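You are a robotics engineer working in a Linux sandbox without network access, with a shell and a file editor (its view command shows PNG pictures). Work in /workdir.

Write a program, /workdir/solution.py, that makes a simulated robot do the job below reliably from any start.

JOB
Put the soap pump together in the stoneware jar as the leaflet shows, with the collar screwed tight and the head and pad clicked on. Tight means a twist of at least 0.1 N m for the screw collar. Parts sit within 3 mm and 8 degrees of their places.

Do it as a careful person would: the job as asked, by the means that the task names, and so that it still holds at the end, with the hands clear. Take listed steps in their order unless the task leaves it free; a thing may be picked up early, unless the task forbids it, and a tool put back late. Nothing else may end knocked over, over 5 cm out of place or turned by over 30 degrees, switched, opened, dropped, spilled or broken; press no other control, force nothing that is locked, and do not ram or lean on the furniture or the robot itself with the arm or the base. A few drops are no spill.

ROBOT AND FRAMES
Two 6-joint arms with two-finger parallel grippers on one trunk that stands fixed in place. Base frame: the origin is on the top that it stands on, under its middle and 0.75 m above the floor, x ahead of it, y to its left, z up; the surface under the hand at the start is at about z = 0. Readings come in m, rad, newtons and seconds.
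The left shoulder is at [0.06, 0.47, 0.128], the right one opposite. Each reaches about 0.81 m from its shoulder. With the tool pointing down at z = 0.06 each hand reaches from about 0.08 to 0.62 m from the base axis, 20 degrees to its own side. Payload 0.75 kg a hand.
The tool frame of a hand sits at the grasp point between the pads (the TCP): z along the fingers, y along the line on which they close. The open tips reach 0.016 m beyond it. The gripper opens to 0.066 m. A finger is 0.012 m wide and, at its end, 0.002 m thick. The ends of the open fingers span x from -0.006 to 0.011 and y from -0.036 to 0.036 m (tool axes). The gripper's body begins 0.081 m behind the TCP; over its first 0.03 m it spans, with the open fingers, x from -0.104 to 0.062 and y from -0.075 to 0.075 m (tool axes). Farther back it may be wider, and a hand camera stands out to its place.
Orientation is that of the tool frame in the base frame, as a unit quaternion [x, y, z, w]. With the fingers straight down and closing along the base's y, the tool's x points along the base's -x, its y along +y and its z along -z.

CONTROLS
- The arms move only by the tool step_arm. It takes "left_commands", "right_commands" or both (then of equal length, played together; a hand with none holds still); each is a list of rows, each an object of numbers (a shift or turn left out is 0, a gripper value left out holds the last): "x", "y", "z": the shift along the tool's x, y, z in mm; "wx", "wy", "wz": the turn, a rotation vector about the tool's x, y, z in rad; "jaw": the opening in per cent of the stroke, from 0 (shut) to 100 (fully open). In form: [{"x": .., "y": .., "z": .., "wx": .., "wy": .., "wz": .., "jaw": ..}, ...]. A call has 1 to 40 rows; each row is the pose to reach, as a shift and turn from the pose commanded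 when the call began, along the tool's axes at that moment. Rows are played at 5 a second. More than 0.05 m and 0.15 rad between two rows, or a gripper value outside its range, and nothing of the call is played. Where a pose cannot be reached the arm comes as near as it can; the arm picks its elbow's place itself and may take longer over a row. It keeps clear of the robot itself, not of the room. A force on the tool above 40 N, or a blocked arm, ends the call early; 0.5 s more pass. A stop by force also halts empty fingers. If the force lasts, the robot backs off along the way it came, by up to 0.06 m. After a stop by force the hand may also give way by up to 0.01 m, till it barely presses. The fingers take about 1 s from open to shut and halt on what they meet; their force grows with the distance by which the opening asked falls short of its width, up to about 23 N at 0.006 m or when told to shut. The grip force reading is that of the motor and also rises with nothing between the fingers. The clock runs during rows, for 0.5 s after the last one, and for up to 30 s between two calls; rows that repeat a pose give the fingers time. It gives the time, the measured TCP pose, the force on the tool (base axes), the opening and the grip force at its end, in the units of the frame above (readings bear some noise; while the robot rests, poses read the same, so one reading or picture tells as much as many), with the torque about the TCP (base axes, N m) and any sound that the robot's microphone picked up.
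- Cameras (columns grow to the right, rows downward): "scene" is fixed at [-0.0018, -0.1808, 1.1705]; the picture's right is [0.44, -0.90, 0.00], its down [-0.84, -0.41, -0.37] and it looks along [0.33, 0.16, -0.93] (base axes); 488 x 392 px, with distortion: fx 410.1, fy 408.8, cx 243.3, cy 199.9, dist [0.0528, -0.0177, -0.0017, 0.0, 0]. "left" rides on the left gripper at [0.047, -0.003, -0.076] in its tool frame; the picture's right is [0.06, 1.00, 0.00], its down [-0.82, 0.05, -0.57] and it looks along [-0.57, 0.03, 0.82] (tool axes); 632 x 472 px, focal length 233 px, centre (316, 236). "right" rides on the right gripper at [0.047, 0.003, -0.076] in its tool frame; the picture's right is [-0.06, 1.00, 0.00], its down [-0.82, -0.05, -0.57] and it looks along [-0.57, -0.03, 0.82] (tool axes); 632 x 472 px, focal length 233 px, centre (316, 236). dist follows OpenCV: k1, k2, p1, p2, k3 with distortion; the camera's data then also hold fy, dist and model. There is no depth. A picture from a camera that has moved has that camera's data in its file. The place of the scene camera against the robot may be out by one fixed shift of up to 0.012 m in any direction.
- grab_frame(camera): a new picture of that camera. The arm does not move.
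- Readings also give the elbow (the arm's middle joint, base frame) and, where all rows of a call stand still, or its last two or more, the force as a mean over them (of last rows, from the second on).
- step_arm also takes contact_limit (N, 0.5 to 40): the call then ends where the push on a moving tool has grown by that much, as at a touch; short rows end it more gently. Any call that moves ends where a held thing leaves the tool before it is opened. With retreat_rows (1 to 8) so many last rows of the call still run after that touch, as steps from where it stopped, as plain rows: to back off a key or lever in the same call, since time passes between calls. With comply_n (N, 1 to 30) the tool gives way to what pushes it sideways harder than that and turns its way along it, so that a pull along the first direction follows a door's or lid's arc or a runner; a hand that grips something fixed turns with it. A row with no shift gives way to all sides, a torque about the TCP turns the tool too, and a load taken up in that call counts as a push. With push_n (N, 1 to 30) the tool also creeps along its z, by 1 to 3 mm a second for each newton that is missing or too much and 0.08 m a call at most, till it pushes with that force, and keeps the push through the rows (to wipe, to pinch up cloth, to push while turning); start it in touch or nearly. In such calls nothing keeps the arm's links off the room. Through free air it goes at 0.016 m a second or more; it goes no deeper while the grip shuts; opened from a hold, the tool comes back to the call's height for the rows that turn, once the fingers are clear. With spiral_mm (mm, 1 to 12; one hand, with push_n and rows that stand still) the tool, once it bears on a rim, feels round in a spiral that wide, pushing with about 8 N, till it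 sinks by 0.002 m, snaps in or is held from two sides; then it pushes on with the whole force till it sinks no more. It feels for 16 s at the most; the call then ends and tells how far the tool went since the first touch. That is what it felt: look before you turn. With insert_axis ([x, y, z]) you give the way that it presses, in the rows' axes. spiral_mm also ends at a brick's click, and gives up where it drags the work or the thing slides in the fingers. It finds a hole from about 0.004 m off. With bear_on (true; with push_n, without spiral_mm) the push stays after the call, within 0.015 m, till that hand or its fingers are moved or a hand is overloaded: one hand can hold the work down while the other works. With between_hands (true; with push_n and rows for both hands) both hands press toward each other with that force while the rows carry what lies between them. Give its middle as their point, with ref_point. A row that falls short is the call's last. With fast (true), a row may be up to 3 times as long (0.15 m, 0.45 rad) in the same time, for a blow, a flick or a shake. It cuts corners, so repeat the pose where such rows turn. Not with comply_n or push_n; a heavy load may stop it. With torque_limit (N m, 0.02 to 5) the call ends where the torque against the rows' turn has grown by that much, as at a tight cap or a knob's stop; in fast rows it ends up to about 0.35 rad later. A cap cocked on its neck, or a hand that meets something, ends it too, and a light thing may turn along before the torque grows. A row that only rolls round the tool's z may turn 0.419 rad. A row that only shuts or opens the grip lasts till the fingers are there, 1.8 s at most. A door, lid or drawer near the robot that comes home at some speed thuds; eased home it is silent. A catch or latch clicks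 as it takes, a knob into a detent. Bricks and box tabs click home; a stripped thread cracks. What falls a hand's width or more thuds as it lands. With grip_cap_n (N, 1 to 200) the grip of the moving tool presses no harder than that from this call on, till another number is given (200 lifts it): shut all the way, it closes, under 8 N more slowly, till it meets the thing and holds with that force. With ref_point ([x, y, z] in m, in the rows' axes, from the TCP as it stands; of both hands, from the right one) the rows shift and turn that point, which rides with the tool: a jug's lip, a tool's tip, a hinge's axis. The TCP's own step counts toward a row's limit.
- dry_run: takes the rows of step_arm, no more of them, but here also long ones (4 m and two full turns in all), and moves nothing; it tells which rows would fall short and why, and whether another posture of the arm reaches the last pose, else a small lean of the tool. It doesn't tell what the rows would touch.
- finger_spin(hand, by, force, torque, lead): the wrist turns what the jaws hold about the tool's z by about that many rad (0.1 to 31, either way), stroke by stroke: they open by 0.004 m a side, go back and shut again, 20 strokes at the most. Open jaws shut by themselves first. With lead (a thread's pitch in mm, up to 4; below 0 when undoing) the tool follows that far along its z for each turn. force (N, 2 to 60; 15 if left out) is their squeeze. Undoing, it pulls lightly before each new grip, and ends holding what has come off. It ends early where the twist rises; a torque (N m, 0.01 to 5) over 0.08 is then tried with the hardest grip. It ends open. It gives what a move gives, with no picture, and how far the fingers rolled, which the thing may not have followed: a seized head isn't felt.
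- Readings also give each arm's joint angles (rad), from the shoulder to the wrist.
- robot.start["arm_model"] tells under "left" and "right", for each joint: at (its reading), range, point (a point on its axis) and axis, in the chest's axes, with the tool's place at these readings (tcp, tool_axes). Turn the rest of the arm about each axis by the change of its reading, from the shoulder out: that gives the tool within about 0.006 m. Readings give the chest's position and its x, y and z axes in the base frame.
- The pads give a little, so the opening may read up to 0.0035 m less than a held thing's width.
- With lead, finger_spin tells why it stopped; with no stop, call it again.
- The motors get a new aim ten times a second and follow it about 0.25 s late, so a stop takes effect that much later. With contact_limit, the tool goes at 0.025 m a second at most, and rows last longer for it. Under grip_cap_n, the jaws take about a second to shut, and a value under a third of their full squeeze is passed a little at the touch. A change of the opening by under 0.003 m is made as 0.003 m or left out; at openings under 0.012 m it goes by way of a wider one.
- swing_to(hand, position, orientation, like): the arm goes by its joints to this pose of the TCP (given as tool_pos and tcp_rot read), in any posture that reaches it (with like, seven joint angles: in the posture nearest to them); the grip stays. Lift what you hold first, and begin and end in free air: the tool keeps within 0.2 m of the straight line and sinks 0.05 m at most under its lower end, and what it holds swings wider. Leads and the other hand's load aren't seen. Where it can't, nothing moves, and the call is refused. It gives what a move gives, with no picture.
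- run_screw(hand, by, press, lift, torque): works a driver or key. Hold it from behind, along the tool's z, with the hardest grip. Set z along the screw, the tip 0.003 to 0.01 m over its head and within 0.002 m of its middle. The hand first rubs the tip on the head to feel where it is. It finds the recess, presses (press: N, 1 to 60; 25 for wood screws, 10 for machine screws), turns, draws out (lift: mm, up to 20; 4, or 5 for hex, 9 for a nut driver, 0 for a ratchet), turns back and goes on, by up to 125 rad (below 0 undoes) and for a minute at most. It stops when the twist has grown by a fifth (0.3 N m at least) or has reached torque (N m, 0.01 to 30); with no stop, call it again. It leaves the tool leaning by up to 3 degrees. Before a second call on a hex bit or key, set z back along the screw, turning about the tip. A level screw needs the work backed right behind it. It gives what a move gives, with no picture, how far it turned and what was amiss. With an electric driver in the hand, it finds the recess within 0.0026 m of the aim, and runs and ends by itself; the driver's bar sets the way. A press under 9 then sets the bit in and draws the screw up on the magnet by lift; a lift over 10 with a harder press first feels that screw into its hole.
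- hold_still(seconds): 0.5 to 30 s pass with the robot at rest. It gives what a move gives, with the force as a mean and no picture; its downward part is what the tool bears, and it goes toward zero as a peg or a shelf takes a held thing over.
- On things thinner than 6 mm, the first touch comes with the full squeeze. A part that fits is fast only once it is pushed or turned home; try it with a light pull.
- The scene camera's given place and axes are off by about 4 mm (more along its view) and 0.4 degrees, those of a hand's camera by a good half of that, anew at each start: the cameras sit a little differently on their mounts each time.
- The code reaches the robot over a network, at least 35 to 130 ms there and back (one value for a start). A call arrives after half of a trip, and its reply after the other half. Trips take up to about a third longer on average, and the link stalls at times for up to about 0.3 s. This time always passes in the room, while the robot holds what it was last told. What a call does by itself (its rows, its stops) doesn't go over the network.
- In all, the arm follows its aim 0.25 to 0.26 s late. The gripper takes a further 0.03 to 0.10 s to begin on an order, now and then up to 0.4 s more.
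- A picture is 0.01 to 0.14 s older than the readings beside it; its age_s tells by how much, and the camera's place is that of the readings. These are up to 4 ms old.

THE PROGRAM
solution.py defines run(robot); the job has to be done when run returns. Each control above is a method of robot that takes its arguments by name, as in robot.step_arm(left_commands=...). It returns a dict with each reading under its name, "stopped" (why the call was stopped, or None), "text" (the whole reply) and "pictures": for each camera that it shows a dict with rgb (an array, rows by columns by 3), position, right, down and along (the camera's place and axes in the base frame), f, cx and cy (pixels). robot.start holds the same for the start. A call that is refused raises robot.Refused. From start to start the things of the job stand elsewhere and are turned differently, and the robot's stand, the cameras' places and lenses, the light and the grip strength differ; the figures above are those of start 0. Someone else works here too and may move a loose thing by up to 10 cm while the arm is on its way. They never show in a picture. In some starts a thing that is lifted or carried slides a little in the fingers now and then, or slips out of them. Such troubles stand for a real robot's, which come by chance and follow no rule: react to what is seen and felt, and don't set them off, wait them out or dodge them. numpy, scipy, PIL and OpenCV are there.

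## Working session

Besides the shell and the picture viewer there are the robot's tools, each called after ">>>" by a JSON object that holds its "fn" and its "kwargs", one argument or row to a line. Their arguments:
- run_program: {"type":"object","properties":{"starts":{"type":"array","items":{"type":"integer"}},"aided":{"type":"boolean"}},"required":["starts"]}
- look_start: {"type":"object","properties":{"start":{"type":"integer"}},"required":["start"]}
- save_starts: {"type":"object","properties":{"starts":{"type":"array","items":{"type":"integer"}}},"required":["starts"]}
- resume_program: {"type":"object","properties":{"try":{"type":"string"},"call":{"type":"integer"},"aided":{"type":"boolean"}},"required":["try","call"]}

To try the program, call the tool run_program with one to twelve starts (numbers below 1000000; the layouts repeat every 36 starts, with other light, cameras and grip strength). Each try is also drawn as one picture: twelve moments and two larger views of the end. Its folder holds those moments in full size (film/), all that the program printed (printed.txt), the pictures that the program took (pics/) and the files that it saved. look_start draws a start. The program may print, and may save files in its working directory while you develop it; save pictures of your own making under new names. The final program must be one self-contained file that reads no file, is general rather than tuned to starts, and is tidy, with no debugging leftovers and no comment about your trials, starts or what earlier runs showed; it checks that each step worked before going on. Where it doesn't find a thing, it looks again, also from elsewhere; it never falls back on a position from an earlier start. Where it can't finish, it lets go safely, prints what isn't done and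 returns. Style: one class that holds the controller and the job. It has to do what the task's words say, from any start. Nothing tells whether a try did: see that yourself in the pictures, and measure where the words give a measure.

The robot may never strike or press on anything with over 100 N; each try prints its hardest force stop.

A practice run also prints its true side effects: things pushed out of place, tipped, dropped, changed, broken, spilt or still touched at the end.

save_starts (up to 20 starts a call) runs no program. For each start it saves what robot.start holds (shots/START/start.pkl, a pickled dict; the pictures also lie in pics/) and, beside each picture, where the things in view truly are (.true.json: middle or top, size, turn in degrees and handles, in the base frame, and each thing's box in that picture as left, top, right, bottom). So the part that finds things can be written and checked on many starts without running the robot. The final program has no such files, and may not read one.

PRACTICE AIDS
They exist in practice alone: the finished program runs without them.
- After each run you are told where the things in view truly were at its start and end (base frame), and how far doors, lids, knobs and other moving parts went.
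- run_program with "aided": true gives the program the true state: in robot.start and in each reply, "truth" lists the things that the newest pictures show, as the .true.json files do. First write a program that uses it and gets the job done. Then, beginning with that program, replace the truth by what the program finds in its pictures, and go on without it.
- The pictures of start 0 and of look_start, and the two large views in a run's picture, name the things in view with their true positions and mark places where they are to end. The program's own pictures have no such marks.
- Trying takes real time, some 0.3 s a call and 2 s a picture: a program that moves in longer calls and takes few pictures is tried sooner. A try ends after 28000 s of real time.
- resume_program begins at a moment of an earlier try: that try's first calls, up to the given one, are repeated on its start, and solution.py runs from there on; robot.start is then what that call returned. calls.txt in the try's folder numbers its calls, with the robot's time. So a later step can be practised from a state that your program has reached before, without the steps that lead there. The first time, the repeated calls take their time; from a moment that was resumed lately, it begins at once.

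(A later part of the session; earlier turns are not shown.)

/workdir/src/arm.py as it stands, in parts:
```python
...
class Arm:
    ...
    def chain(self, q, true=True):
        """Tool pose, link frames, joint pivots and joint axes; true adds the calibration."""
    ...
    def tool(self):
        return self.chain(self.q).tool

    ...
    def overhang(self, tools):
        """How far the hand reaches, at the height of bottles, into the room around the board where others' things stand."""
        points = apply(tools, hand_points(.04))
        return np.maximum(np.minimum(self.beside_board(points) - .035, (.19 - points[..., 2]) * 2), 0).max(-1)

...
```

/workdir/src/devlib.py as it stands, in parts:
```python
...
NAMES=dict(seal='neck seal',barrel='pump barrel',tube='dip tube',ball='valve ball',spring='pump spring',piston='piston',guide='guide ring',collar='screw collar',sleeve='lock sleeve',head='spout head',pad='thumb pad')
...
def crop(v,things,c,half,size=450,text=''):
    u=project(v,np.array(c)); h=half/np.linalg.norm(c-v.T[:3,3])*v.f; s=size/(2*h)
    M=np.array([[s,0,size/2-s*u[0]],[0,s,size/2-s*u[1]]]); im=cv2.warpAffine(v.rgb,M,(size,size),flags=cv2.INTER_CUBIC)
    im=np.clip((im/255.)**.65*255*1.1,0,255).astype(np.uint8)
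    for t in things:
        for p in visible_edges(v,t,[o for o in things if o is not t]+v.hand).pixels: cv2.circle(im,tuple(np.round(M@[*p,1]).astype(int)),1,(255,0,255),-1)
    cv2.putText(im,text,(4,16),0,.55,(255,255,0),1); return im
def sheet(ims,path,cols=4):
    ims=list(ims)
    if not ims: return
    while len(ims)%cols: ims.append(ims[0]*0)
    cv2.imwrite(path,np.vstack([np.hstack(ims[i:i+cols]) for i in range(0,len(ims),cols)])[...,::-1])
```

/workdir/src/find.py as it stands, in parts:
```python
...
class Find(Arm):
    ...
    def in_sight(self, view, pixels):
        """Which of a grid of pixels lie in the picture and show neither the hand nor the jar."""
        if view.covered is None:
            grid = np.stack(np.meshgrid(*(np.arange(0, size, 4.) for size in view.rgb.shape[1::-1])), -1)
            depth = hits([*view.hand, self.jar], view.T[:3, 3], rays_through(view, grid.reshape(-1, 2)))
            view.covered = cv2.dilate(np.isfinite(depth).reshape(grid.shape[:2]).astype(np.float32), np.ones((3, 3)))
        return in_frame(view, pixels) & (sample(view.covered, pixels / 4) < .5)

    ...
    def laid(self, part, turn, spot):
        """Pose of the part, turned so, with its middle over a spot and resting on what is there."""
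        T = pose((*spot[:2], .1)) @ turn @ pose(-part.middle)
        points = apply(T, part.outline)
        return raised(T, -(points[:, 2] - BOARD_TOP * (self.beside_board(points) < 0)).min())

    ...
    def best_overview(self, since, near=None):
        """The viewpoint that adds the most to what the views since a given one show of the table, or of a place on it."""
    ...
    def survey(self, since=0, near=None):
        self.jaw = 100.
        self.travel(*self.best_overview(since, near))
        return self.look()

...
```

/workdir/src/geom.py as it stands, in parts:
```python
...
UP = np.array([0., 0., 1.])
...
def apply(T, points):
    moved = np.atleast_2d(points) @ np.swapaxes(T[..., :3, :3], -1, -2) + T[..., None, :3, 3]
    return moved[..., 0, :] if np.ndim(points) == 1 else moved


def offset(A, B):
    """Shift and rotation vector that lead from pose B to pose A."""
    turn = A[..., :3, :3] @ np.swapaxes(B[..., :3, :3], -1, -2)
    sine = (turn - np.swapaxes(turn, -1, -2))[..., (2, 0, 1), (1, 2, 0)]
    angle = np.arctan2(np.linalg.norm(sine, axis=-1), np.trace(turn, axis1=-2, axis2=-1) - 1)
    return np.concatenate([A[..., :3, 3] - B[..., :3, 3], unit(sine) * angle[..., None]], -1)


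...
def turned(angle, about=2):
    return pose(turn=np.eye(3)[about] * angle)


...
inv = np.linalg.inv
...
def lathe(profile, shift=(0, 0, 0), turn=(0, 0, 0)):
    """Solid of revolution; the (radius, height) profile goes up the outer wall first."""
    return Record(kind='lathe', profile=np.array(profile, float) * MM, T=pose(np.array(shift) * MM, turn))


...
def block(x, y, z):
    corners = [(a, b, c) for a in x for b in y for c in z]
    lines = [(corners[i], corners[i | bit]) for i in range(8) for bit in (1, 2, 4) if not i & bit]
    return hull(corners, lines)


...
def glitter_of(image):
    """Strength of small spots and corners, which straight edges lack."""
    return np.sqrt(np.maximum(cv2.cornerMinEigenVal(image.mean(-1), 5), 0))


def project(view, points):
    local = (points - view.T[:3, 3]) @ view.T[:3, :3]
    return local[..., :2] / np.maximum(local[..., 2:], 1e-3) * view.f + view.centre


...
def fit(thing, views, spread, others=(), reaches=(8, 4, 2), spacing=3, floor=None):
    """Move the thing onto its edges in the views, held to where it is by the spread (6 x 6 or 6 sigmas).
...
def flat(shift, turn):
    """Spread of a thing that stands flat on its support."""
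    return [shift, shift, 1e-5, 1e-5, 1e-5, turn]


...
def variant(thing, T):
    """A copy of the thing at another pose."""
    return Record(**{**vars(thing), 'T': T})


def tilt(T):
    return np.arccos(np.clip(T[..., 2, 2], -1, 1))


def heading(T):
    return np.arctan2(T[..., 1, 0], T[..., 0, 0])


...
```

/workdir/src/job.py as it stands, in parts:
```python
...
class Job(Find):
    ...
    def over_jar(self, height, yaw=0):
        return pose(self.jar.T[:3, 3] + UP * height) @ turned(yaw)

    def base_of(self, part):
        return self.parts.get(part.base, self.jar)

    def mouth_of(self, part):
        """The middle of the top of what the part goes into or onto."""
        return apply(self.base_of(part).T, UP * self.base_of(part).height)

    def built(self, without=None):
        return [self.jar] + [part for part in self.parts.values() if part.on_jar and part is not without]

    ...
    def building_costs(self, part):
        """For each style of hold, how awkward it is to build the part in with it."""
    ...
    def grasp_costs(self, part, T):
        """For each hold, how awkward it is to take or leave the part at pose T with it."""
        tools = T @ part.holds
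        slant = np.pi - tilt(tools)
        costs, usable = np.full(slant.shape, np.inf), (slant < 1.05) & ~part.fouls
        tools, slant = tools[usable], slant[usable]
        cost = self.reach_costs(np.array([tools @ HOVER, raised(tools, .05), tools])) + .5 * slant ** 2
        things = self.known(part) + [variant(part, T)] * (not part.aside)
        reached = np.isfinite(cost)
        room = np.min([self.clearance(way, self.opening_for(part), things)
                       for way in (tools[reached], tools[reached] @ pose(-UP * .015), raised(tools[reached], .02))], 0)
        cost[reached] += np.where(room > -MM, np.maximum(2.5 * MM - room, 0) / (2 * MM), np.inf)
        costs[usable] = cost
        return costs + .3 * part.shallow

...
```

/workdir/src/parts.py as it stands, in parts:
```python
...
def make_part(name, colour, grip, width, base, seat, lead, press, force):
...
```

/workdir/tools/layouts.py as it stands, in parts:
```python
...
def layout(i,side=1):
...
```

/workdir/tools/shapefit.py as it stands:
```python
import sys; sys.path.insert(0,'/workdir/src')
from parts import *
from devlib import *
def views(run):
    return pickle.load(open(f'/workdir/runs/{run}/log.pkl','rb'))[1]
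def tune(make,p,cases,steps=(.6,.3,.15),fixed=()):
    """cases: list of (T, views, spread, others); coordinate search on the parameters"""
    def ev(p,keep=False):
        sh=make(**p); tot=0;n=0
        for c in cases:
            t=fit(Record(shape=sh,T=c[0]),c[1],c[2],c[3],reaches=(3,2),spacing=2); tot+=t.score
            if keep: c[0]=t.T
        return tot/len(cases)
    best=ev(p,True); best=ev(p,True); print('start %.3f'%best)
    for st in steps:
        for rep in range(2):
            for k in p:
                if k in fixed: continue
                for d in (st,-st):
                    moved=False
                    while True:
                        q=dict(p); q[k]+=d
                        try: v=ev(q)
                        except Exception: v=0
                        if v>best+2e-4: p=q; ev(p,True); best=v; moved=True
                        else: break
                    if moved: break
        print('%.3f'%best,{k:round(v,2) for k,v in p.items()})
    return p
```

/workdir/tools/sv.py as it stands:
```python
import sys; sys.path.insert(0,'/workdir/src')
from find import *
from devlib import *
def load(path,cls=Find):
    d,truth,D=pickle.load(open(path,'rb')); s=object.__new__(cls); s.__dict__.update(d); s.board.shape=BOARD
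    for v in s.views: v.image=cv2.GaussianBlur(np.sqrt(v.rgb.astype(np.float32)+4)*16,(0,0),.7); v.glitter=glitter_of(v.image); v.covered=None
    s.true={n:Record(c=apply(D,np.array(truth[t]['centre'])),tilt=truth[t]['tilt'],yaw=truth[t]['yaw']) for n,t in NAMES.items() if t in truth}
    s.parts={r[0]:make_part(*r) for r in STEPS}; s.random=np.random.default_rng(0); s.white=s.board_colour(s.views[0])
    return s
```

View /tmp/o.png

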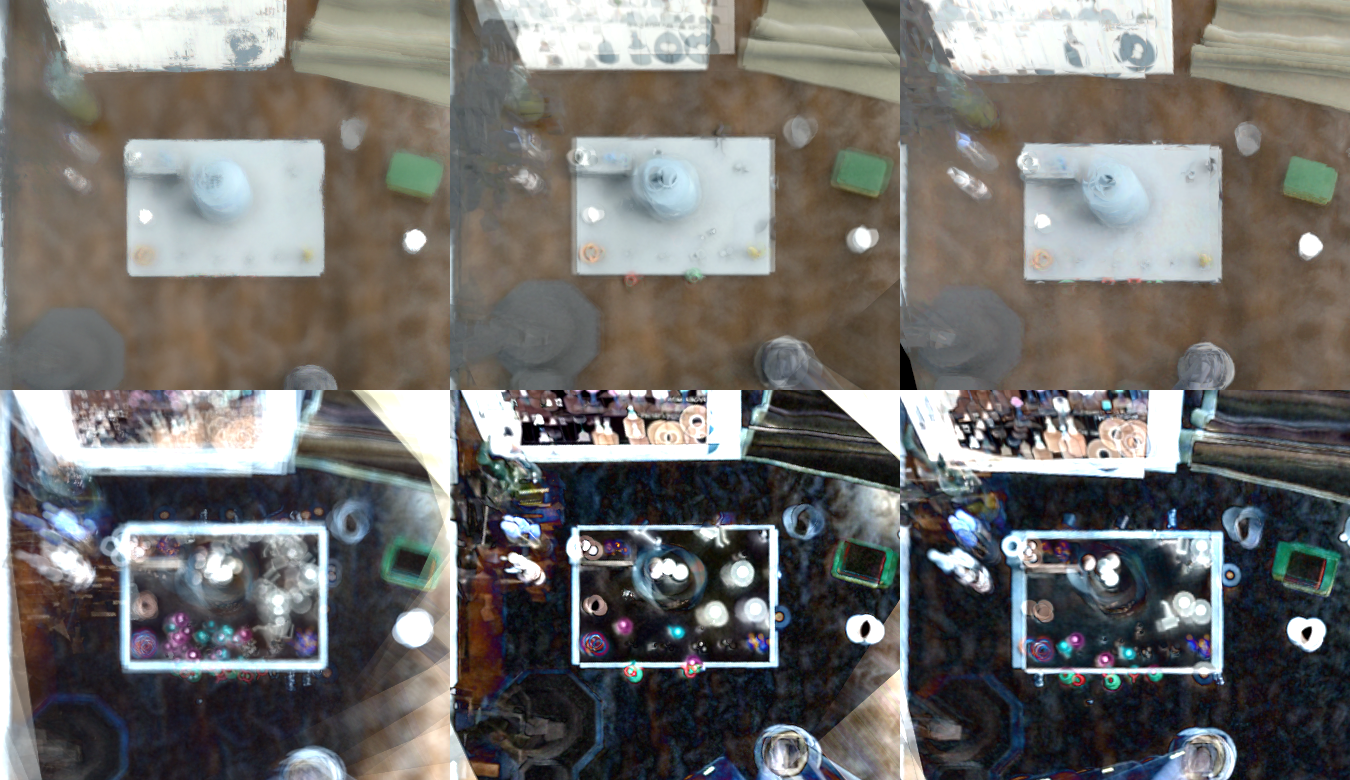

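```bash
cd /workdir; sed -i 's/ + .5 \* slant \*\* 2/ + slant ** 2/' src/job.py; sed -i 's/self.beside_board(points) - .035/self.beside_board(points) - .045/' src/arm.py; cat > /tmp/q.py <<'E'
import sys; sys.path.insert(0,'/workdir/tools')
from layouts import *
for i in map(int,sys.argv[1:]):
  out=[]
  for side in (1,-1):
    s=layout(i,side); p=s.parts['head']
    if p.T is None: continue
    for n,o in s.parts.items():
        if n not in('head','pad'): o.T=s.over_jar(o.seat,np.pi); o.on_jar=True
    b=s.building_costs(p); t=s.grasp_costs(p,p.T).min(0); L=np.degrees(p.leans).round()
    if i in(0,3) and side==1: print('build',{int(l):round(float(b[L==l].min()),1) for l in np.unique(L) if np.isfinite(b[L==l].min())})
    out.append(' '.join('%d:%.1f'%(l,(t+b)[L==l].min()) for l in np.unique(L) if np.isfinite((t+b)[L==l].min())))
  print(i,' | '.join(out),flush=True)
E
export OMP_NUM_THREADS=1 OPENBLAS_NUM_THREADS=1; python /tmp/q.py $(seq 0 17) > /tmp/1.txt & python /tmp/q.py $(seq 18 35) >/tmp/2.txt; wait; cat /tmp/1.txt /tmp/2.txt
```

```text
build {-90: 4.1, -75: 2.9, -60: 2.0, -45: 1.1, -30: 0.5, -15: 0.2, 0: 0.0, 15: 0.2, 30: 0.6, 45: 1.2, 60: 1.9, 75: 2.9, 90: 4.1}
0 -90:5.6 -75:5.6 -60:6.4 60:4.9 75:5.2 90:6.9 | -90:6.5 -75:7.0 -60:7.4 45:7.3 60:6.0 75:5.2 90:5.9
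1 -90:5.4 | 90:5.3
2 -90:4.8 -75:5.0 75:4.4 90:5.2 | -90:4.7 90:5.0
build {-90: 4.1, -75: 2.9, -60: 1.9, -45: 1.2, -30: 0.6, -15: 0.2, 0: 0.0, 15: 0.1, 30: 0.5, 45: 1.2, 60: 1.9, 75: 2.9, 90: 4.1}
3 -90:6.2 -75:7.0 75:4.5 90:4.3 | -90:5.0 -75:6.0 75:5.3 90:6.8
4 90:8.2 | -90:7.6 -75:7.3 -60:8.6 60:6.4 75:5.6
5 -90:8.7 -75:7.7 -60:7.8 45:6.8 60:6.5 75:7.2 90:7.9 | -90:8.2 75:8.7 90:8.4
6 -90:8.7 -75:8.1 -60:8.4 45:8.2 60:7.4 75:7.0 90:7.8 | -90:8.2 -75:6.9 75:7.6 90:9.0
7 90:4.2 | -90:5.3 -75:4.4 75:4.4
8 -90:5.8 -75:5.5 -60:6.6 60:4.4 75:4.4 | 90:6.4
9 -90:6.9 90:5.0 | -90:5.8 -75:5.9 -60:6.1 60:5.2 75:5.3 90:6.9
10 -90:9.0 75:10.2 90:7.9 | -90:8.5 90:9.5
11 -90:6.5 75:6.5 90:7.8 | -90:7.3 -75:7.3 -60:8.4 45:8.4 60:6.3 75:5.6 90:7.0
12 60:9.3 75:8.8 90:8.9 | 
13 -90:7.3 -75:5.9 -60:6.5 45:7.0 60:5.7 75:6.7 90:8.4 | -90:7.7 -75:8.2 -60:9.4 60:7.5 75:6.4 90:6.1
14 -90:6.2 -75:7.3 75:4.7 90:4.3 | -90:5.1 -75:4.2 -60:3.7 45:3.5 60:4.1 75:5.1 90:6.9
15 -90:5.3 -75:4.1 -60:5.5 60:4.0 | 90:4.5
16 75:4.8 | -90:6.2 90:8.6
17 75:7.5 90:8.3 | -90:9.0 -75:8.4 75:7.3
18 -90:6.4 -75:5.8 75:6.5 90:7.3 | -90:7.2 75:6.8 90:5.8
19 -90:6.6 -60:4.2 45:5.2 90:6.2 | -90:6.6 90:6.2
20 -90:5.1 -75:4.0 -60:4.3 45:5.4 60:3.2 75:3.2 90:5.1 | -90:5.0 75:5.8 90:4.2
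21 75:4.0 90:5.8 | -90:5.4 90:7.6
22 -90:8.1 90:9.5 | 
23 90:7.6 | -90:8.6 -75:6.3 -60:8.0 60:5.6
24 75:6.5 | -90:9.6
25 -90:5.5 90:7.7 | -90:6.8 75:6.0 90:7.7
26 -90:7.6 60:5.4 75:7.2 90:8.7 | -90:8.8
27 -90:4.4 90:5.6 | -90:6.4 -75:4.8 -60:5.7 60:3.9 75:3.5 90:5.0
28 75:6.8 90:7.9 | -90:7.5 -75:8.1 75:7.0
29 -90:7.8 -75:5.3 -60:5.9 60:5.4 75:6.5 90:8.5 | -90:7.9 -75:8.3 -60:8.7 60:7.6 75:7.3 90:7.1
30 -90:5.3 -75:4.2 -60:4.2 45:4.8 60:3.5 75:4.0 90:5.8 | -90:5.7 75:5.9 90:4.4
31  | 
32 -90:6.3 90:6.0 | -90:6.7 90:5.2
33 60:5.1 | 90:6.5
34 -90:6.1 -75:6.4 75:4.4 90:4.8 | -90:5.4 -75:4.5 -60:4.4 60:4.8 75:5.8 90:5.8
35 -60:6.3 | 75:6.8
```

```bash
cd /workdir; cat > src/dev.py <<'E'
"""Development harness: wraps the job class with logging, picture crops and checkpoints."""
import pickle,time,os,sys,traceback,json
from job import *
import job as J
from devlib import crop,sheet,NAMES
np.set_printoptions(precision=1,suppress=True,linewidth=200)
LOG=open('log.txt','w') if os.getcwd().count('/runs/') else sys.stdout
def P(*a): print(*a,file=LOG,flush=True)
class Rec:
    def __init__(s,robot,n=0): s.r=robot; s.start=robot.start; s.Refused=robot.Refused; s.n=n; s.truth={}; s.tt(robot.start); s.t=0
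    def tt(s,r):
        for t in r.get('truth') or []: s.truth[t['name']]=t
    def __getattr__(s,k):
        def f(**a):
            s.n+=1; r=getattr(s.r,k)(**a); s.tt(r); s.t=r.get('time',s.t)
            L=[l for l in r['text'].split('\n') if l and not l.startswith(('time','left_','right_','chest','left joints','right joints','stops so far'))]
            if k!='grab_frame' and (L or r.get('stopped')): P('     [%d %s]'%(s.n,k),r.get('stopped'),[l[:110] for l in L])
            return r
        return f
def deg(a): return np.round(np.degrees(a)).astype(int)
class Dev(Job):
    ims=[]; verbose=False
    def __init__(s,robot): super().__init__(Rec(robot))
    def rel(s,T): return (T[:3,3]-s.jar.T[:3,3])*1e3
    def tru(s,p):
        t=s.robot.truth.get(NAMES[p.name]); j=s.robot.truth.get('stoneware jar')
        if not t: return ''
        return 'TRUE c%s foot %.0f tilt %s yaw %s'%((np.array(t['centre'][:2])-(j['centre'][:2] if j else 0))*1e3,t['foot_top_z'][0]*1e3-7,t['tilt'],t['yaw'])
    def pic(s,v,things,c,half,text): s.ims.append(crop(v,things,c,half,300,text))
    def calibrate(s,v):
        super().calibrate(v)
        if v.support<.4 or v.surprise>25: P('     cal %.2f %.0f'%(v.support,v.surprise))
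    def locate(s,p,*a,**k):
        n=s.looks; t=time.time(); super().locate(p,*a,**k); P('  located',p.name,s.rel(p.T),'tilt',deg(tilt(p.T)),'looks +%d %.0fs'%(s.looks-n,time.time()-t),s.tru(p))
    def search(s,p):
        g=super().search(p); P('     search',p.name,' '.join('%d+%d=%d'%(f.edges*100,f.contrast*100,f.score*100) for f in g[:4])); return g
    def match(s,*a,**k):
        s.last=super().match(*a,**k); return s.last
    def confirm(s,p,v):
        T=p.T; ok=super().confirm(p,v); P('  confirm',p.name,ok,(apply(p.T,p.middle)-apply(T,p.middle))*1e3,'tilt',deg(tilt(p.T)),'%.2f+%.2f'%(s.last.edges,s.last.contrast))
        s.pic(v,[p],apply(p.T,p.middle),max(.03,p.height*.7),p.name+' hover'); return ok
    def plan_grasp(s,p):
        h,r=super().plan_grasp(p); P('  plan',p.name,'lean',deg(np.pi-tilt(h))*int(np.sign(h[2,0]+1e-9)),'slant',deg(np.pi-tilt(p.T@h)),'STAGE' if r is not None else ''); return h,r
    def grasp(s,p,h):
        try: super().grasp(p,h)
        finally: P('  grasp gap %.1f'%(s.opening*1e3),offset(p.grip,inv(h))[:3]*1e3 if p.grip is not None else '','call',s.robot.n)
    def fit_held(s,v):
        p=s.held; g=p.grip; super().fit_held(v); f=fit(variant(p,v.tool@p.grip),[v],[1e-6]*6,s.built(),(2,),2)
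        P('  in hand',offset(p.grip,g)[:3]*1e3,deg(offset(p.grip,g)[3:]),'%.2f'%f.score); s.v=v
    def lead_in(s,p,*a):
        b=s.base_of(p); P('  mouth',(s.mouth_of(p)-s.jar.T[:3,3])*1e3,'%.2f'%getattr(b,'score',0),'call',s.robot.n)
        s.pic(s.v,[variant(p,s.v.tool@p.grip),b],s.mouth_of(p)+UP*.01,.045,p.name+' over'); s.trace=[]
        try: return super().lead_in(p,*a)
        finally: P('  led',' '.join(s.trace)); s.trace=None
    trace=None
    def follow(s,path,free=True):
        super().follow(path,free)
        if s.trace is not None:
            d=((s.tool@s.held.grip)[:3,3]-s.mouth_of(s.held))*1e3; g=((s.chain(path[-1]).tool@s.held.grip)[:3,3]-s.mouth_of(s.held))*1e3
            s.trace.append('(%.1f %.1f)'%tuple(d[:2]) if free else '%.0f/%.0f'%(-d[2],-g[2]))
    def send(s,aims,**o):
        r=super().send(aims,**o)
        if s.verbose: P('     tip',(apply(s.tool,TIP)-s.jar.T[:3,3])*1e3,'F',np.array(s.reading['left_contact_force']),'tz %.2f q5 %.2f gap %.1f'%(s.reading['left_ft_torque'][2],s.q[5],s.opening*1e3))
        return r
    def loud(s,name,p):
        P('  '+name,p.name,'call',s.robot.n); s.verbose=True
        try: return getattr(super(),name)(p)
        finally: s.verbose=False
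    def press(s,p): return s.loud('press',p)
    def screw(s,p): return s.loud('screw',p)
    def turn_to_front(s,p): return s.loud('turn_to_front',p)
    def inspect(s,p):
        r=super().inspect(p); v=s.views[-1]
        if p.T is not None:
            m=super().match(p,p.T,[v],[1e-6]*6,(2,),False)
            P('  inspect',p.name,r,s.rel(p.T),'tilt',deg(tilt(p.T)),'yaw',deg(heading(p.T)) if p.keyed else '','%.2f+%.2f n%d'%(m.edges,m.contrast,m.seen),s.tru(p))
        else: P('  inspect',p.name,r,s.tru(p))
        s.pic(v,[p] if p.T is not None else [],apply(s.over_jar(p.seat),UP*p.height) if p.name not in('tube','ball','spring') else s.mouth_of(p),.022 if p.name in('tube','ball','spring') else .035,p.name+' set'); return r
    def find_front(s):
        r=super().find_front(); P('  front',deg(s.front),'TRUE',s.robot.truth.get('stoneware jar',{}).get('yaw')); s.save('front'); return r
    def assemble(s,p):
        P(p.name,'call',s.robot.n,'t=%.0f'%s.robot.t,'real %.0f'%(time.time()-s.t0)); super().assemble(p); s.save(p.name)
    def begin(s):
        super().begin(); s.save('begin')
    def save(s,name):
        d={k:v for k,v in s.__dict__.items() if k not in('robot','views','v','last')}
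        d['views']=[Record(**{k:x for k,x in vars(v).items() if k not in('image','glitter')}) for v in s.views]
        d['parts']={n:{k:x for k,x in vars(p).items() if k not in('holds','fouls','shape','outline')} for n,p in s.parts.items()}; d['held']=s.held and s.held.name
        pickle.dump((s.robot.n,d,s.robot.truth),open(f'ck_{name}.pkl','wb')); P('== ck',name,s.robot.n)
    def done(s):
        for i in range(0,len(s.ims),24): sheet(s.ims[i:i+24],'sheet%d.png'%(i//24),6)
def restore(path,robot=None,cls=Dev):
    n,d,t=pickle.load(open(path,'rb')); s=object.__new__(cls); s.__dict__.update(d); s.t0=time.time()
    if robot: s.robot=Rec(robot,n); s.robot.truth.update(t)
    else: s.robot=Record(truth=t,n=n)
    s.parts={r[0]:make_part(*r) for r in STEPS}
    for n,p in s.parts.items():
        for k in('T','grip','since','on_jar','worked','clicked'):
            if k in d['parts'][n]: setattr(p,k,d['parts'][n][k])
    s.held=s.parts.get(d['held'])
    for v in s.views: v.image=cv2.GaussianBlur(np.sqrt(v.rgb.astype(np.float32)+4)*16,(0,0),.7); v.glitter=glitter_of(v.image)
    return s
def go(robot,ck=None,only=None):
    s=restore(ck,robot) if ck else Dev(robot); s.t0=time.time()
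    try:
        if not ck: s.begin()
        for p in s.parts.values():
            if not p.on_jar and (only is None or p.name in only): s.assemble(p)
    except Exception: P(traceback.format_exc()[-900:]); s.save('fail')
    finally: P('end call',s.robot.n,'real %.0f'%(time.time()-s.t0)); s.done()
E
cat > solution.py <<'E'
import sys; sys.path.insert(0,'/workdir/src')
from dev import go
def run(robot): go(robot)
E
python -c "
import sys; sys.path.insert(0,'/workdir/tools')
from layouts import *
s=layout(0); t=time.time(); T,q=s.best_overview(0); print(T,q,time.time()-t)"
```

```text
[[-0.9  0.  -0.4  0.3]
 [ 0.   1.   0.   0.2]
 [ 0.4  0.  -0.9  0.2]
 [ 0.   0.   0.   1. ]] [0.6 0.2 1.5 0.2 1.8 0.6] 0.26256489753723145
```

>>> {"fn": "run_program", "kwargs": {
  "starts": [0],
  "aided": true
}}

```text
start 0: the program ran to its end; ended at 585 s after 236 calls; force stops 0; side effects: pump guide is still touched; picture: runs/022_start0/film.png
truly, at the start (base frame, m): neck seal middle [0.265, 0.325, 0.013], turned -90.0 degrees; pump barrel middle [0.435, 0.33, 0.039], turned -90.0 degrees; dip tube middle [0.435, 0.27, 0.04], turned -90.0 degrees; valve ball middle [0.305, 0.206, 0.014], turned 45.0 degrees; pump spring middle [0.486, 0.224, 0.021], turned 169.0 degrees; piston middle [0.265, 0.005, 0.038], turned -90.0 degrees; guide ring middle [0.286, 0.131, 0.017], turned -117.0 degrees; lock sleeve middle [0.23, 0.135, 0.014], turned -88.0 degrees; screw collar middle [0.21, -0.033, 0.017], turned -24.0 degrees; spout head middle [0.504, -0.007, 0.013], turned 45.0 degrees; thumb pad middle [0.34, 0.325, 0.013], turned -90.0 degrees; bottle cap middle [0.3, -0.33, 0.081], turned -85.0 degrees; white spray button middle [0.399, 0.446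, 0.109], slid to -0.0 (shut 0.0, open 0.005); spray hood middle [0.399, 0.446, 0.106], turned -25.0 degrees; bottle cap middle [0.39, -0.335, 0.081], turned -95.0 degrees; blue spray button middle [0.461, 0.436, 0.124], slid to -0.0 (shut 0.0, open 0.005)
truly, at the end (base frame, m): pump barrel middle [0.38, 0.169, 0.101], turned -127.0 degrees; piston middle [0.381, 0.169, 0.147], turned -121.0 degrees; guide ring middle [0.285, 0.131, 0.017], turned -119.0 degrees; lock sleeve middle [0.229, 0.135, 0.014], turned -88.0 degrees; screw collar middle [0.21, -0.033, 0.017], turned -24.0 degrees; spout head middle [0.503, -0.007, 0.013], turned 40.0 degrees; thumb pad middle [0.34, 0.325, 0.013], turned -90.0 degrees; stoneware jar middle [0.38, 0.17, 0.066], turned -90.0 degrees; parts board middle [0.36, 0.17, 0.022], turned -90.0 degrees; bottle cap middle [0.3, -0.33, 0.081], turned -85.0 degrees; bottle cap middle [0.39, -0.335, 0.081], turned -95.0 degrees; dosing cup middle [0.495, -0.08, 0.024], turned -70.0 degrees; medium travel bottle middle [0.3, -0.33, 0.043], turned -85.0 degrees; jar lid middle [0.29, -0.2, 0.029], turned 0.0 degrees; travel jar middle [0.29, -0.2, 0.016], turned 0.0 degrees; medium travel bottle middle [0.39, -0.335, 0.043], turned -95.0 degrees
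truly, parts that move: white spray button slides from 0 (shut) to 5 (open) mm: -0 at the start, -0 to -0 on the way, -0 at the end; blue spray button slides from 0 (shut) to 5 (open) mm: -0 at the start, -0 to -0 on the way, -0 at the end; soap pump slides from 0 (shut) to 11 (open) mm: -0 at the start, -0 to -0 on the way, -0 at the end; pump swivel turns from 0 (shut) to 360 (open) degrees: 0 at the start, 0 to 0 on the way, 0 at the end
```

```bash
cd /workdir/runs/022_start0; cut -c1-190 log.txt
```

```text
     search seal 71+47=94
  located seal [-114.8  155.4    0.5] tilt 2 looks +0 2s TRUE c[-115.  155.] foot 0 tilt 0 yaw -90.0
     search barrel 68+60=98 25+25=35
  located barrel [ 53.5 159.5   0.5] tilt 2 looks +0 3s TRUE c[ 55. 160.] foot 0 tilt 0 yaw -90.0
     search tube 65+63=96
  located tube [57.  97.3  0.3] tilt 3 looks +0 2s TRUE c[ 55. 100.] foot 0 tilt 0 yaw -90.0
     search piston 66+39=85 19+23=28 40+8=27 27+2=12
  located piston [-115.6 -164.8    0.3] tilt 1 looks +0 3s TRUE c[-115. -165.] foot 0 tilt 0 yaw -90.0
     search guide 66+59=94
  located guide [-94.5 -38.8   0.3] tilt 2 looks +0 1s TRUE c[-94. -39.] foot 0 tilt 0 yaw -117.0
     search sleeve 76+60=100
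  located sleeve [-145.4  -34.8   14.4] tilt 178 looks +0 1s TRUE c[-150.  -35.] foot 0 tilt 0 yaw -88.0
     search pad 70+61=101
  located pad [-39.8 154.8   0.6] tilt 2 looks +0 1s TRUE c[-40. 155.] foot 0 tilt 0 yaw -90.0
     search ball 59+42=79 45+34=62 50+13=56 49+11=54
  located ball [-75.5  35.7   0. ] tilt 0 looks +0 1s TRUE c[-75.  36.] foot 0 tilt 0 yaw 45.0
     search spring 64+47=87 49+11=50 44+9=45 33+20=40
  located spring [106.8  54.2   0.1] tilt 0 looks +0 6s TRUE c[106.  54.] foot 0 tilt 0 yaw 169.0
     search collar 67+69=100
  located collar [-168.2 -200.8   -2. ] tilt 12 looks +0 1s TRUE c[-170. -203.] foot -8 tilt 10 yaw -24.0
     search head 55+52=78 21+38=39 33+21=39 21+40=38
  located head [  98.7 -177.9   13.4] tilt 91 looks +0 8s TRUE c[ 124. -177.] foot -15 tilt 90 yaw 45.0
== ck begin 16
seal call 16 t=53 real 92
  plan seal lean 0 slant 2 
  confirm seal True [-0.4 -1.  -0.5] tilt 0 0.64+0.69
  grasp gap 5.9 [ 0.2  0.  -0.2] call 23
  in hand [-1.5  0.2  1.1] [-1 -1 -1] 0.62
  mouth [ -0.  -0. 118.] 0.00 call 26
  led (-0.7 -0.8) (-0.4 -0.1) 3/4 3/5 4/8
  inspect seal True [  0.1  -0.2 114. ] tilt 4 yaw  0.80+0.47 n220 TRUE c[0. 0.] foot 113 tilt 3 yaw -159.0
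  press seal call 35
     tip [  0.4   0.3 135.3] F [0.2 0.  1.9] tz 0.06 q5 -1.23 gap 30.0
     tip [  1.   -0.1 128.2] F [ 4.9 -4.5  0.6] tz -0.04 q5 -1.23 gap 30.0
     tip [  0.5  -0.5 127.8] F [ 5.6 -3.9  0.8] tz -0.07 q5 -1.23 gap 30.0
     tip [ -0.3  -1.4 128.3] F [ 1.2 -1.1 -1.2] tz -0.10 q5 -1.23 gap 30.0
     tip [ -0.2  -1.  130. ] F [ 3.6 -2.2 -1.1] tz -0.08 q5 -1.23 gap 30.0
     tip [ -0.2  -1.2 127.5] F [ 0.5 -0.4  3.9] tz 0.05 q5 -1.23 gap 30.0
     tip [ -1.3  -0.1 127.8] F [ 4.4 -4.7  0. ] tz 0.03 q5 -1.23 gap 30.0
     tip [ -1.7  -0.1 125. ] F [-0.3  1.7  4.4] tz -0.03 q5 -1.23 gap 30.4
     tip [ -1.8  -0.3 123.7] F [ 1.6 -0.2 13.7] tz -0.03 q5 -1.22 gap 30.7
     tip [ -1.8  -0.3 123.6] F [-0.6  2.4 15.5] tz -0.02 q5 -1.22 gap 30.7
     tip [ -1.7  -0.3 123.5] F [ 1.2  0.5 22.7] tz -0.01 q5 -1.22 gap 30.7
     tip [ -1.6  -0.3 123.4] F [-2.1  2.8 21.9] tz -0.04 q5 -1.22 gap 30.7
     tip [ -1.2  -0.4 142.2] F [ 0.6 -0.2 -2.3] tz 0.06 q5 -1.23 gap 30.0
  inspect seal True [  0.1   0.1 111.9] tilt 7 yaw  0.77+0.45 n218 TRUE c[ 0. -1.] foot 109 tilt 6 yaw -160.0
== ck seal 50
barrel call 50 t=159 real 264
  plan barrel lean 0 slant 2 
  confirm barrel True [ 0.8 -0.7 -0.5] tilt 0 0.70+0.72
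  grasp gap 34.7 [ 0.4  0.  -1.2] call 56
  in hand [1.1 0.9 0. ] [-1  1  0] 0.71
  mouth [  0.7  -0.6 123.4] 0.65 call 58
  led (-0.5 -0.1) (-0.4 0.3) (-0.5 0.6) (0.0 -0.6) (0.9 1.4) (0.0 0.1) (-0.6 -0.3) 2/4 9/9 15/14 19/19 24/24 30/29 35/34 38/39 43/44 49/49 54/54 55/58 56/61 56/64
  inspect barrel True [ 1.1 -0.7 61.9] tilt 1 yaw  0.78+0.55 n107 TRUE c[ 0. -1.] foot 62 tilt 0 yaw -126.0
  press barrel call 83
     tip [  0.9   0.3 135.1] F [0.8 0.2 1.1] tz -0.04 q5 0.07 gap 26.7
     tip [ -0.1  -1.3 128.5] F [ 0.9 -0.2  0.8] tz -0.02 q5 0.07 gap 26.7
     tip [ -0.5  -1.5 127.2] F [-4.5  3.6 -0.7] tz 0.05 q5 0.07 gap 26.7
     tip [  0.3  -1.3 128.5] F [ 0.5  0.2 -3. ] tz 0.02 q5 0.07 gap 26.7
     tip [  0.4  -1.1 126.8] F [ 2.5 -1.  11.8] tz -0.01 q5 0.07 gap 26.7
     tip [  0.4  -1.1 126.8] F [ 2.   0.4 17.7] tz -0.11 q5 0.07 gap 26.7
     tip [  0.4  -1.2 126.7] F [ 0.6  0.1 22.3] tz -0.08 q5 0.07 gap 26.7
     tip [  0.2  -0.3 147.7] F [ 0.7  0.  -1.4] tz 0.02 q5 0.07 gap 26.7
  inspect barrel True [ 0.8 -0.6 62.3] tilt 1 yaw  0.70+0.60 n126 TRUE c[ 0. -1.] foot 62 tilt 0 yaw -126.0
== ck barrel 93
tube call 93 t=246 real 425
  plan tube lean 0 slant 3 
  confirm tube True [-0.8  1.3 -0.3] tilt 0 0.55+0.67
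  grasp gap 17.8 [ 0.2  0.  -1. ] call 100
  in hand [ 0.7 -0.3 -0.5] [0 0 0] 0.61
  mouth [ -0.2  -0.1 126.1] 0.73 call 102
  led (-0.8 0.4) (-0.9 -0.4) (-0.3 0.5) (-0.5 0.2) (-0.3 0.6) (0.7 0.6) (0.6 0.6) 4/4 10/9 14/14 19/19 23/24 29/29 33/34 41/39 45/44 49/49 54/54
  inspect tube True [-0.3  0.6 18.3] tilt 1 yaw  0.65+-0.00 n68 TRUE c[0. 0.] foot 15 tilt 1 yaw -118.0
== ck tube 124
ball call 124 t=300 real 506
  plan ball lean 30 slant 30 
  confirm ball False [ 0.5  0.8 -0. ] tilt 0 0.38+0.34
     search ball 43+33=49 37+4=29 28+16=26 12+-1=1
     search ball 48+34=62 27+22=36 26+20=26 27+15=25
     search ball 55+36=72 40+20=48 44+25=47 36+8=38
  located ball [-75.2  36.2   0. ] tilt 0 looks +2 19s TRUE c[-75.  36.] foot 0 tilt 0 yaw 45.0
  plan ball lean 30 slant 30 
  confirm ball False [ 0.1  0.3 -0. ] tilt 0 0.38+0.35
     search ball 38+28=42 39+8=33 23+16=21
     search ball 47+38=64 39+20=39 23+26=33 27+27=30
     search ball 56+37=74 43+20=50 42+21=43 41+21=42
  located ball [-75.1  36.3  -0. ] tilt 0 looks +2 18s TRUE c[-75.  36.] foot 0 tilt 0 yaw 45.0
  plan ball lean 30 slant 30 
  confirm ball False [-0.3  0.1  0. ] tilt 0 0.39+0.36
     search ball 39+35=46 40+9=35 26+19=26 12+0=3
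     search ball 47+37=63 25+27=36 41+8=36 29+23=30
     search ball 54+35=71 45+20=45 46+15=44 33+10=36
  located ball [-75.4  36.2   0. ] tilt 0 looks +2 18s TRUE c[-75.  36.] foot 0 tilt 0 yaw 45.0
  plan ball lean 30 slant 30 
  confirm ball True [ 0.2  0.2 -0. ] tilt 0 0.44+0.35
  grasp gap 12.2 [ 4.2 -0.   1.4] call 155
  in hand [-0.4  0.1  3.2] [0 0 0] 0.67
  mouth [ -0.   -0.2 126.3] 0.76 call 158
  led (0.7 0.5) (0.9 -0.2) (0.4 0.1) (1.8 -0.9) (-0.9 0.7) (0.5 1.6) (-0.6 0.3) 2/3
  inspect ball True [  0.3  -1.4 121.3] tilt 0 yaw  0.81+0.04 n28 TRUE c[ 0. -1.] foot 78 tilt 12 yaw 2.0
== ck ball 170
spring call 170 t=445 real 682
  plan spring lean 15 slant 15 
  confirm spring True [-0.2 -0.3 -0.1] tilt 0 0.66+0.50
  grasp gap 18.2 [-0.2  0.  -0.6] call 176
  in hand [ 0.6  0.1 -0.5] [ 0 -1  0] 0.70
  mouth [ -0.2   0.1 126.3] 0.72 call 178
  led (-0.2 0.2) (-0.9 0.3) (0.1 0.1) (0.9 -0.3) (-0.6 0.2) (-0.3 -0.0) (0.1 -0.2) 2/4 8/9 12/13
  inspect spring True [-0.1  0.  81.7] tilt 2 yaw  0.65+0.30 n31 TRUE c[ 0. -1.] foot 81 tilt 2 yaw 113.0
== ck spring 192
piston call 192 t=485 real 766
  plan piston lean 0 slant 1 
  confirm piston True [ 0.4 -0.  -0. ] tilt 1 0.54+0.29
  plan piston lean 0 slant 1 
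  confirm piston True [-0.2  0.1 -0. ] tilt 1 0.56+0.29
  grasp gap 10.6 [-0.1  0.  -1.2] call 201
  in hand [ 1.3 -0.3 -1.2] [0 0 0] 0.59
  mouth [  0.3  -0.2 126.2] 0.73 call 204
  led (-1.3 -1.6) (-0.6 -0.4) (-0.3 -0.3) (0.7 0.1) (0.1 0.6) (0.2 0.3) 3/4 6/9 7/10 9/13
  inspect piston True [  0.6  -0.3 118.2] tilt 4 yaw  0.70+0.76 n88 TRUE c[1. 0.] foot 115 tilt 2 yaw -121.0
  press piston call 218
     tip [  1.9   1.9 188.5] F [ 5.7 -3.7  2.3] tz 0.02 q5 1.27 gap 4.0
     tip [  3.    1.9 183.1] F [-0.2 -0.6  2. ] tz -0.08 q5 1.28 gap 4.0
     tip [  3.3   3.2 182.8] F [ 2.7 -1.8  1.5] tz 0.00 q5 1.28 gap 4.0
     tip [  2.6   2.7 182.1] F [ 4.8 -4.5  1.6] tz 0.00 q5 1.28 gap 4.0
     tip [  3.6   2.2 183.9] F [ 0.1  0.4 -2.2] tz 0.03 q5 1.28 gap 4.0
     tip [  2.9   2.3 181.6] F [ 5.8 -4.2  2.3] tz 0.00 q5 1.28 gap 4.0
     tip [  2.6   2.7 183.7] F [-0.6  0.3 -2.2] tz 0.03 q5 1.28 gap 4.0
     tip [  1.7   2.7 178.7] F [-1.4  0.9  6.9] tz -0.08 q5 1.28 gap 4.0
     tip [  1.1   1.9 172. ] F [-1.4  1.6 12.5] tz -0.06 q5 1.28 gap 4.3
     tip [  2.8   3.  190.1] F [-3.4  2.1 -2.4] tz 0.05 q5 1.27 gap 4.0
  inspect piston True [ -0.5  -0.7 110.7] tilt 1 yaw  0.61+0.35 n63 TRUE c[ 1. -1.] foot 109 tilt 1 yaw -121.0
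== ck piston 230
guide call 230 t=569 real 917
  plan guide lean 15 slant 15 
  confirm guide True [ 0.1 -0.3 -0.3] tilt 0 0.57+0.80
  grasp gap 30.0 [0.3 0.  0.2] call 236
rc/dev.py", line 108, in go
    if not p.on_jar and (only is None or p.name in only): s.assemble(p)
                                                          ~~~~~~~~~~^^^
  File "/workdir/src/dev.py", line 82, in assemble
    P(p.name,'call',s.robot.n,'t=%.0f'%s.robot.t,'real %.0f'%(time.time()-s.t0)); super().assemble(p); s.save(p.name)
                                                                                  ~~~~~~~~~~~~~~~~^^^
  File "/workdir/src/job.py", line 366, in assemble
    self.fetch(part)
    ~~~~~~~~~~^^^^^^
  File "/workdir/src/job.py", line 115, in fetch
    self.grasp(part, hold)
    ~~~~~~~~~~^^^^^^^^^^^^
  File "/workdir/src/dev.py", line 45, in grasp
    try: super().grasp(p,h)
         ~~~~~~~~~~~~~^^^^^
  File "/workdir/src/job.py", line 136, in grasp
    raise RuntimeError('the fingers missed the %s' % part.name)
RuntimeError: the fingers missed the guide

== ck fail 236
end call 236 real 942
```

View /workdir/runs/022_start0/sheet0.png

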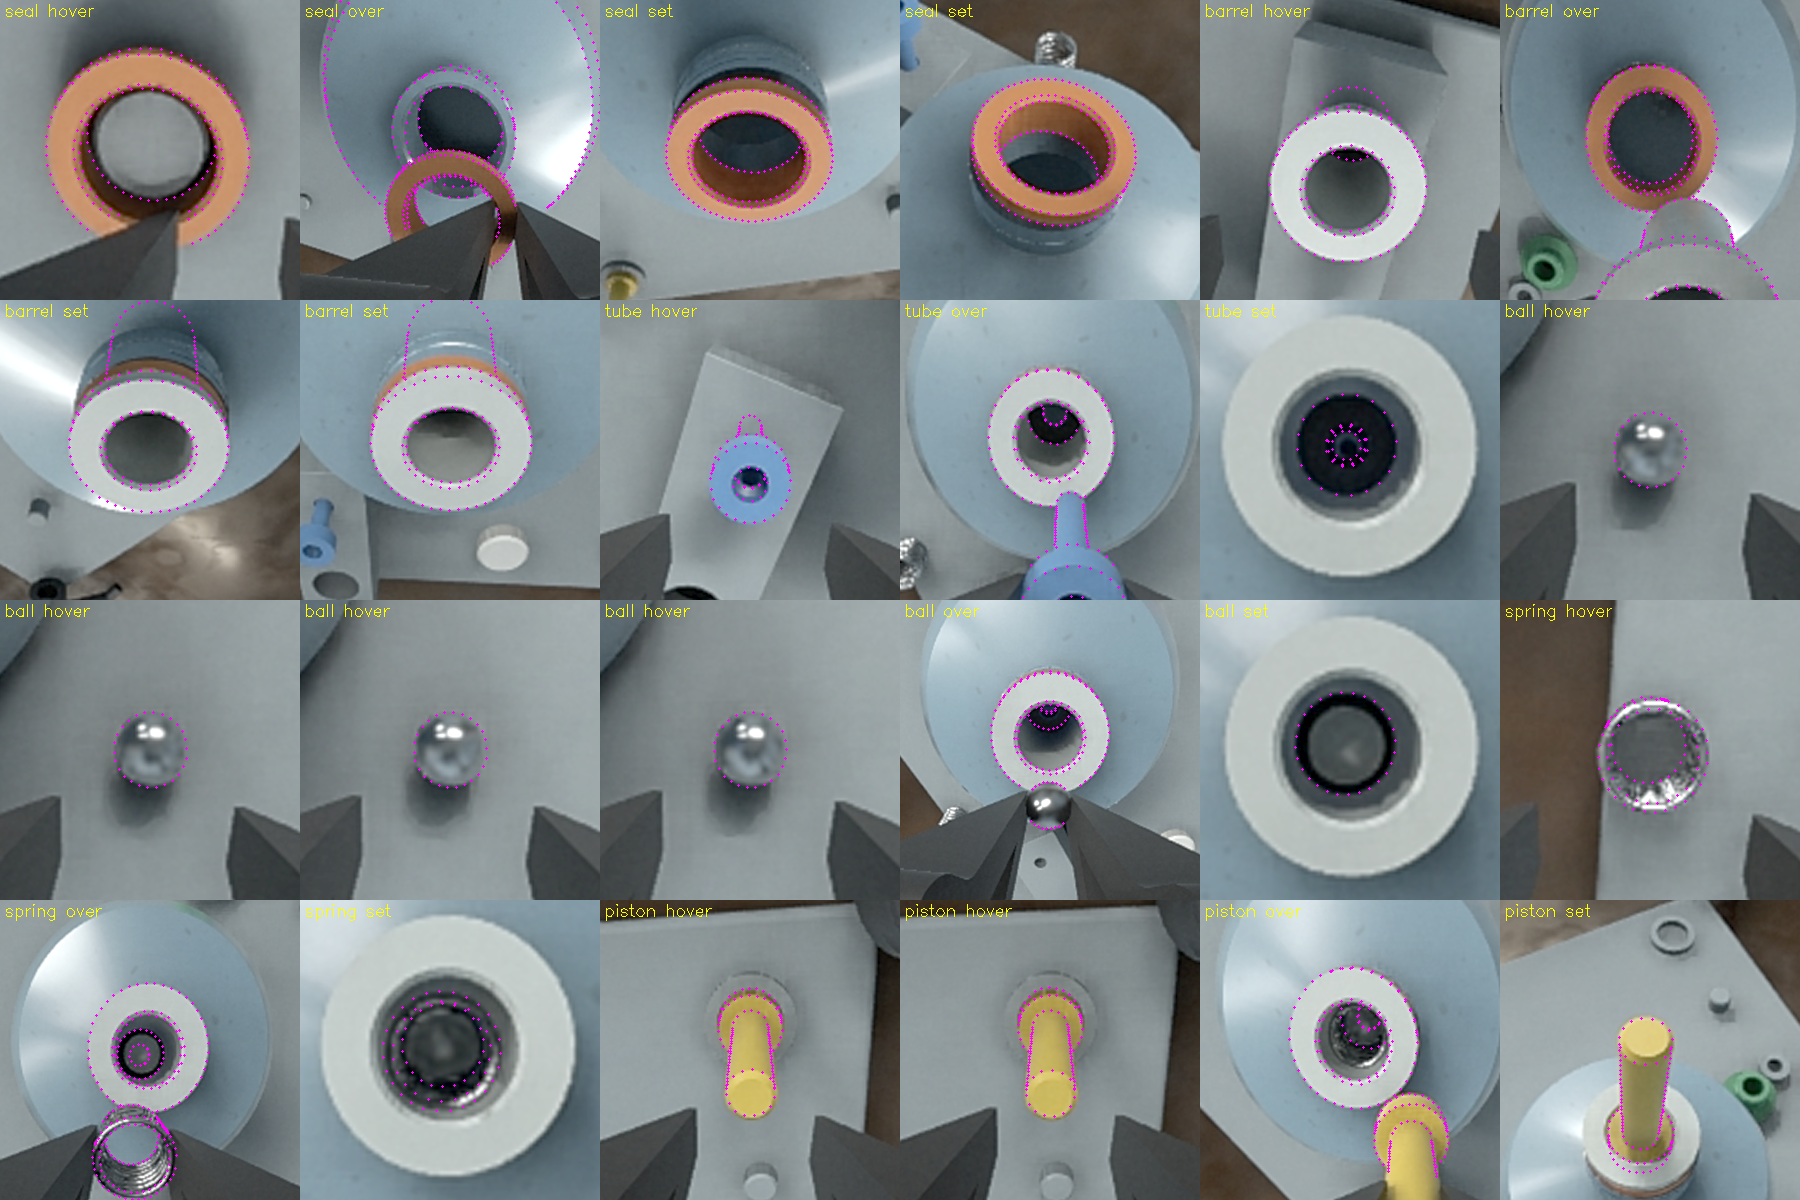

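```bash
cd /workdir; cat > /tmp/s.py <<'E'
import sys; sys.path.insert(0,'/workdir/tools'); sys.path.insert(0,'/workdir/src')
from dev import *
from shapefit import tune
import sv
R='/workdir/runs/022_start0/'
def near(s,p,views,k=4):
    c=apply(p.T,p.middle); V=[v for v in views if s.in_sight(v,project(v,c)[None,None]).all()]
    return sorted(V,key=lambda v:np.linalg.norm(v.T[:3,3]-c))[:k]
def up(s,p): return s.laid(p,turned(heading(p.T)),apply(p.T,p.middle))
name=sys.argv[1]; cases=[]; FL=flat(.002,1e-5)
b=restore(R+'ck_begin.pkl')
def close(n):
    for i in (14,19,28,29):
        s=sv.load(f'/workdir/runs/021_start{i}/survey.pkl'); p=s.parts[n]; t=s.true[n]
        if t.tilt>1 or (i==29 and n=='sleeve'): continue
        V=[v for v in s.views if getattr(v,'name','')==n]; p.T=s.laid(p,np.eye(4),t.c); V=near(s,p,s.views,3)
        if n=='sleeve': p.T=s.laid(p,turned(np.radians(t.yaw-90)),t.c)
        p.T=fit(variant(p,p.T),V,flat(.003,.1),[s.board,s.jar]).T; cases.append([p.T,V,flat(.002,.05 if n=='sleeve' else 1e-5),[s.board,s.jar]])
if name=='piston':
    s=restore(R+'ck_fail.pkl'); p=s.parts['piston']
    cases.append([s.over_jar(.109),s.views[-2:],[.0005,.0005,.0003,.02,.02,1e-5],[s.parts['barrel'],s.jar]])
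    cases.append([up(b,b.parts['piston']),s.views[-6:-4]+near(b,b.parts['piston'],b.views,2),FL,[s.board,s.jar]])
    tune(lambda r,c,R,h,d:[lathe([(0,0),(R,0),(R,h-d),(R-d,h),(r,h),(r,62-c),(r-c,62),(0,62)])],dict(r=5.5,c=1,R=9.9,h=10,d=.8),cases)
if name=='tube':
    s=restore(R+'ck_tube.pkl'); p=b.parts['tube']; T=up(b,p); T[:2,3]=apply(p.T,UP*.06)[:2]
    cases.append([T,[s.views[-3]]+near(b,p,b.views,3),FL,[s.board,s.jar]]); p=s.parts['tube']; v=s.views[-2]
    cases.append([v.tool@p.grip,[v],[.001]*3+[.01]*3,[]])
    tune(lambda r,R,h,c,i,k,d:[lathe([(0,0),(r,0),(r,h),(R,h),(R,66-c),(R-c,66),(i,66),(k,66-d),(k,50)])],dict(r=3.8,R=9.5,h=56,c=.6,i=5.7,k=3,d=3),cases)
if name=='guide':
    close('guide'); tune(lambda r,h,R,H,b,c,i,k:[lathe([(r,0),(r,h),(R,h),(R,H),(b,H),(b,19-c),(b-c,19),(i+k,19),(i,19-k),(i,0),(r,0)])],dict(r=9.4,h=5,R=16,H=8.8,b=9.8,c=1,i=5.9,k=.6),cases)
if name=='collar':
    close('collar'); tune(lambda R,c,i,k,h:[lathe([(R,0),(R,27-c),(R-c,27),(i+k,27),(i,27-k),(i,h),(19.5,h),(19.5,0),(R,0)])],dict(R=22.3,c=.8,i=10.2,k=.6,h=24),cases)
if name=='pad':
    close('pad'); tune(lambda R,h,r,c:[lathe([(5,6),(5,0),(R-c,0),(R,c),(R,h),(r,11),(0,11)])],dict(R=15,h=9.3,r=13.5,c=.6),cases)
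if name=='sleeve':
    close('sleeve'); tune(lambda R,i,k,w,L,c:[lathe([(i+k,0),(R,0),(R,14-c),(R-c,14),(i+k,14),(i,14-k),(i,k),(i+k,0)]),block((10.8,L),(-w,w),(0,14))],dict(R=11,i=5.9,k=.6,w=2,L=22,c=.6),cases)
E
export OMP_NUM_THREADS=1 OPENBLAS_NUM_THREADS=1; (for n in piston guide pad; do echo $n; python /tmp/s.py $n 2>&1 | sed -n '1p;$p'; done > /tmp/1.txt) & (for n in tube collar sleeve; do echo $n; python /tmp/s.py $n 2>&1 | sed -n '1p;$p'; done > /tmp/2.txt); wait; cat /tmp/1.txt /tmp/2.txt
```

```text
piston
start 0.538
0.723 {'r': 6.1, 'c': 1.3, 'R': 10.2, 'h': 10.3, 'd': 0.2}
guide
start 0.558
0.604 {'r': 9.7, 'h': 5.45, 'R': 16.15, 'H': 9.1, 'b': 9.95, 'c': 0.85, 'i': 6.2, 'k': 0.15}
pad
start 0.605
0.692 {'R': 15, 'h': 9.9, 'r': 13.05, 'c': 0.45}
tube
start 0.442
0.684 {'r': 4.1, 'R': 9.8, 'h': 57.95, 'c': 0.15, 'i': 4.35, 'k': 3.45, 'd': 3.0}
collar
start 0.499
0.655 {'R': 22.3, 'c': -0.25, 'i': 10.35, 'k': 0.0, 'h': 25.65}
sleeve
start 0.621
0.779 {'R': 11.15, 'i': 6.2, 'k': 0.15, 'w': 1.85, 'L': 22.0, 'c': 0.15}
```

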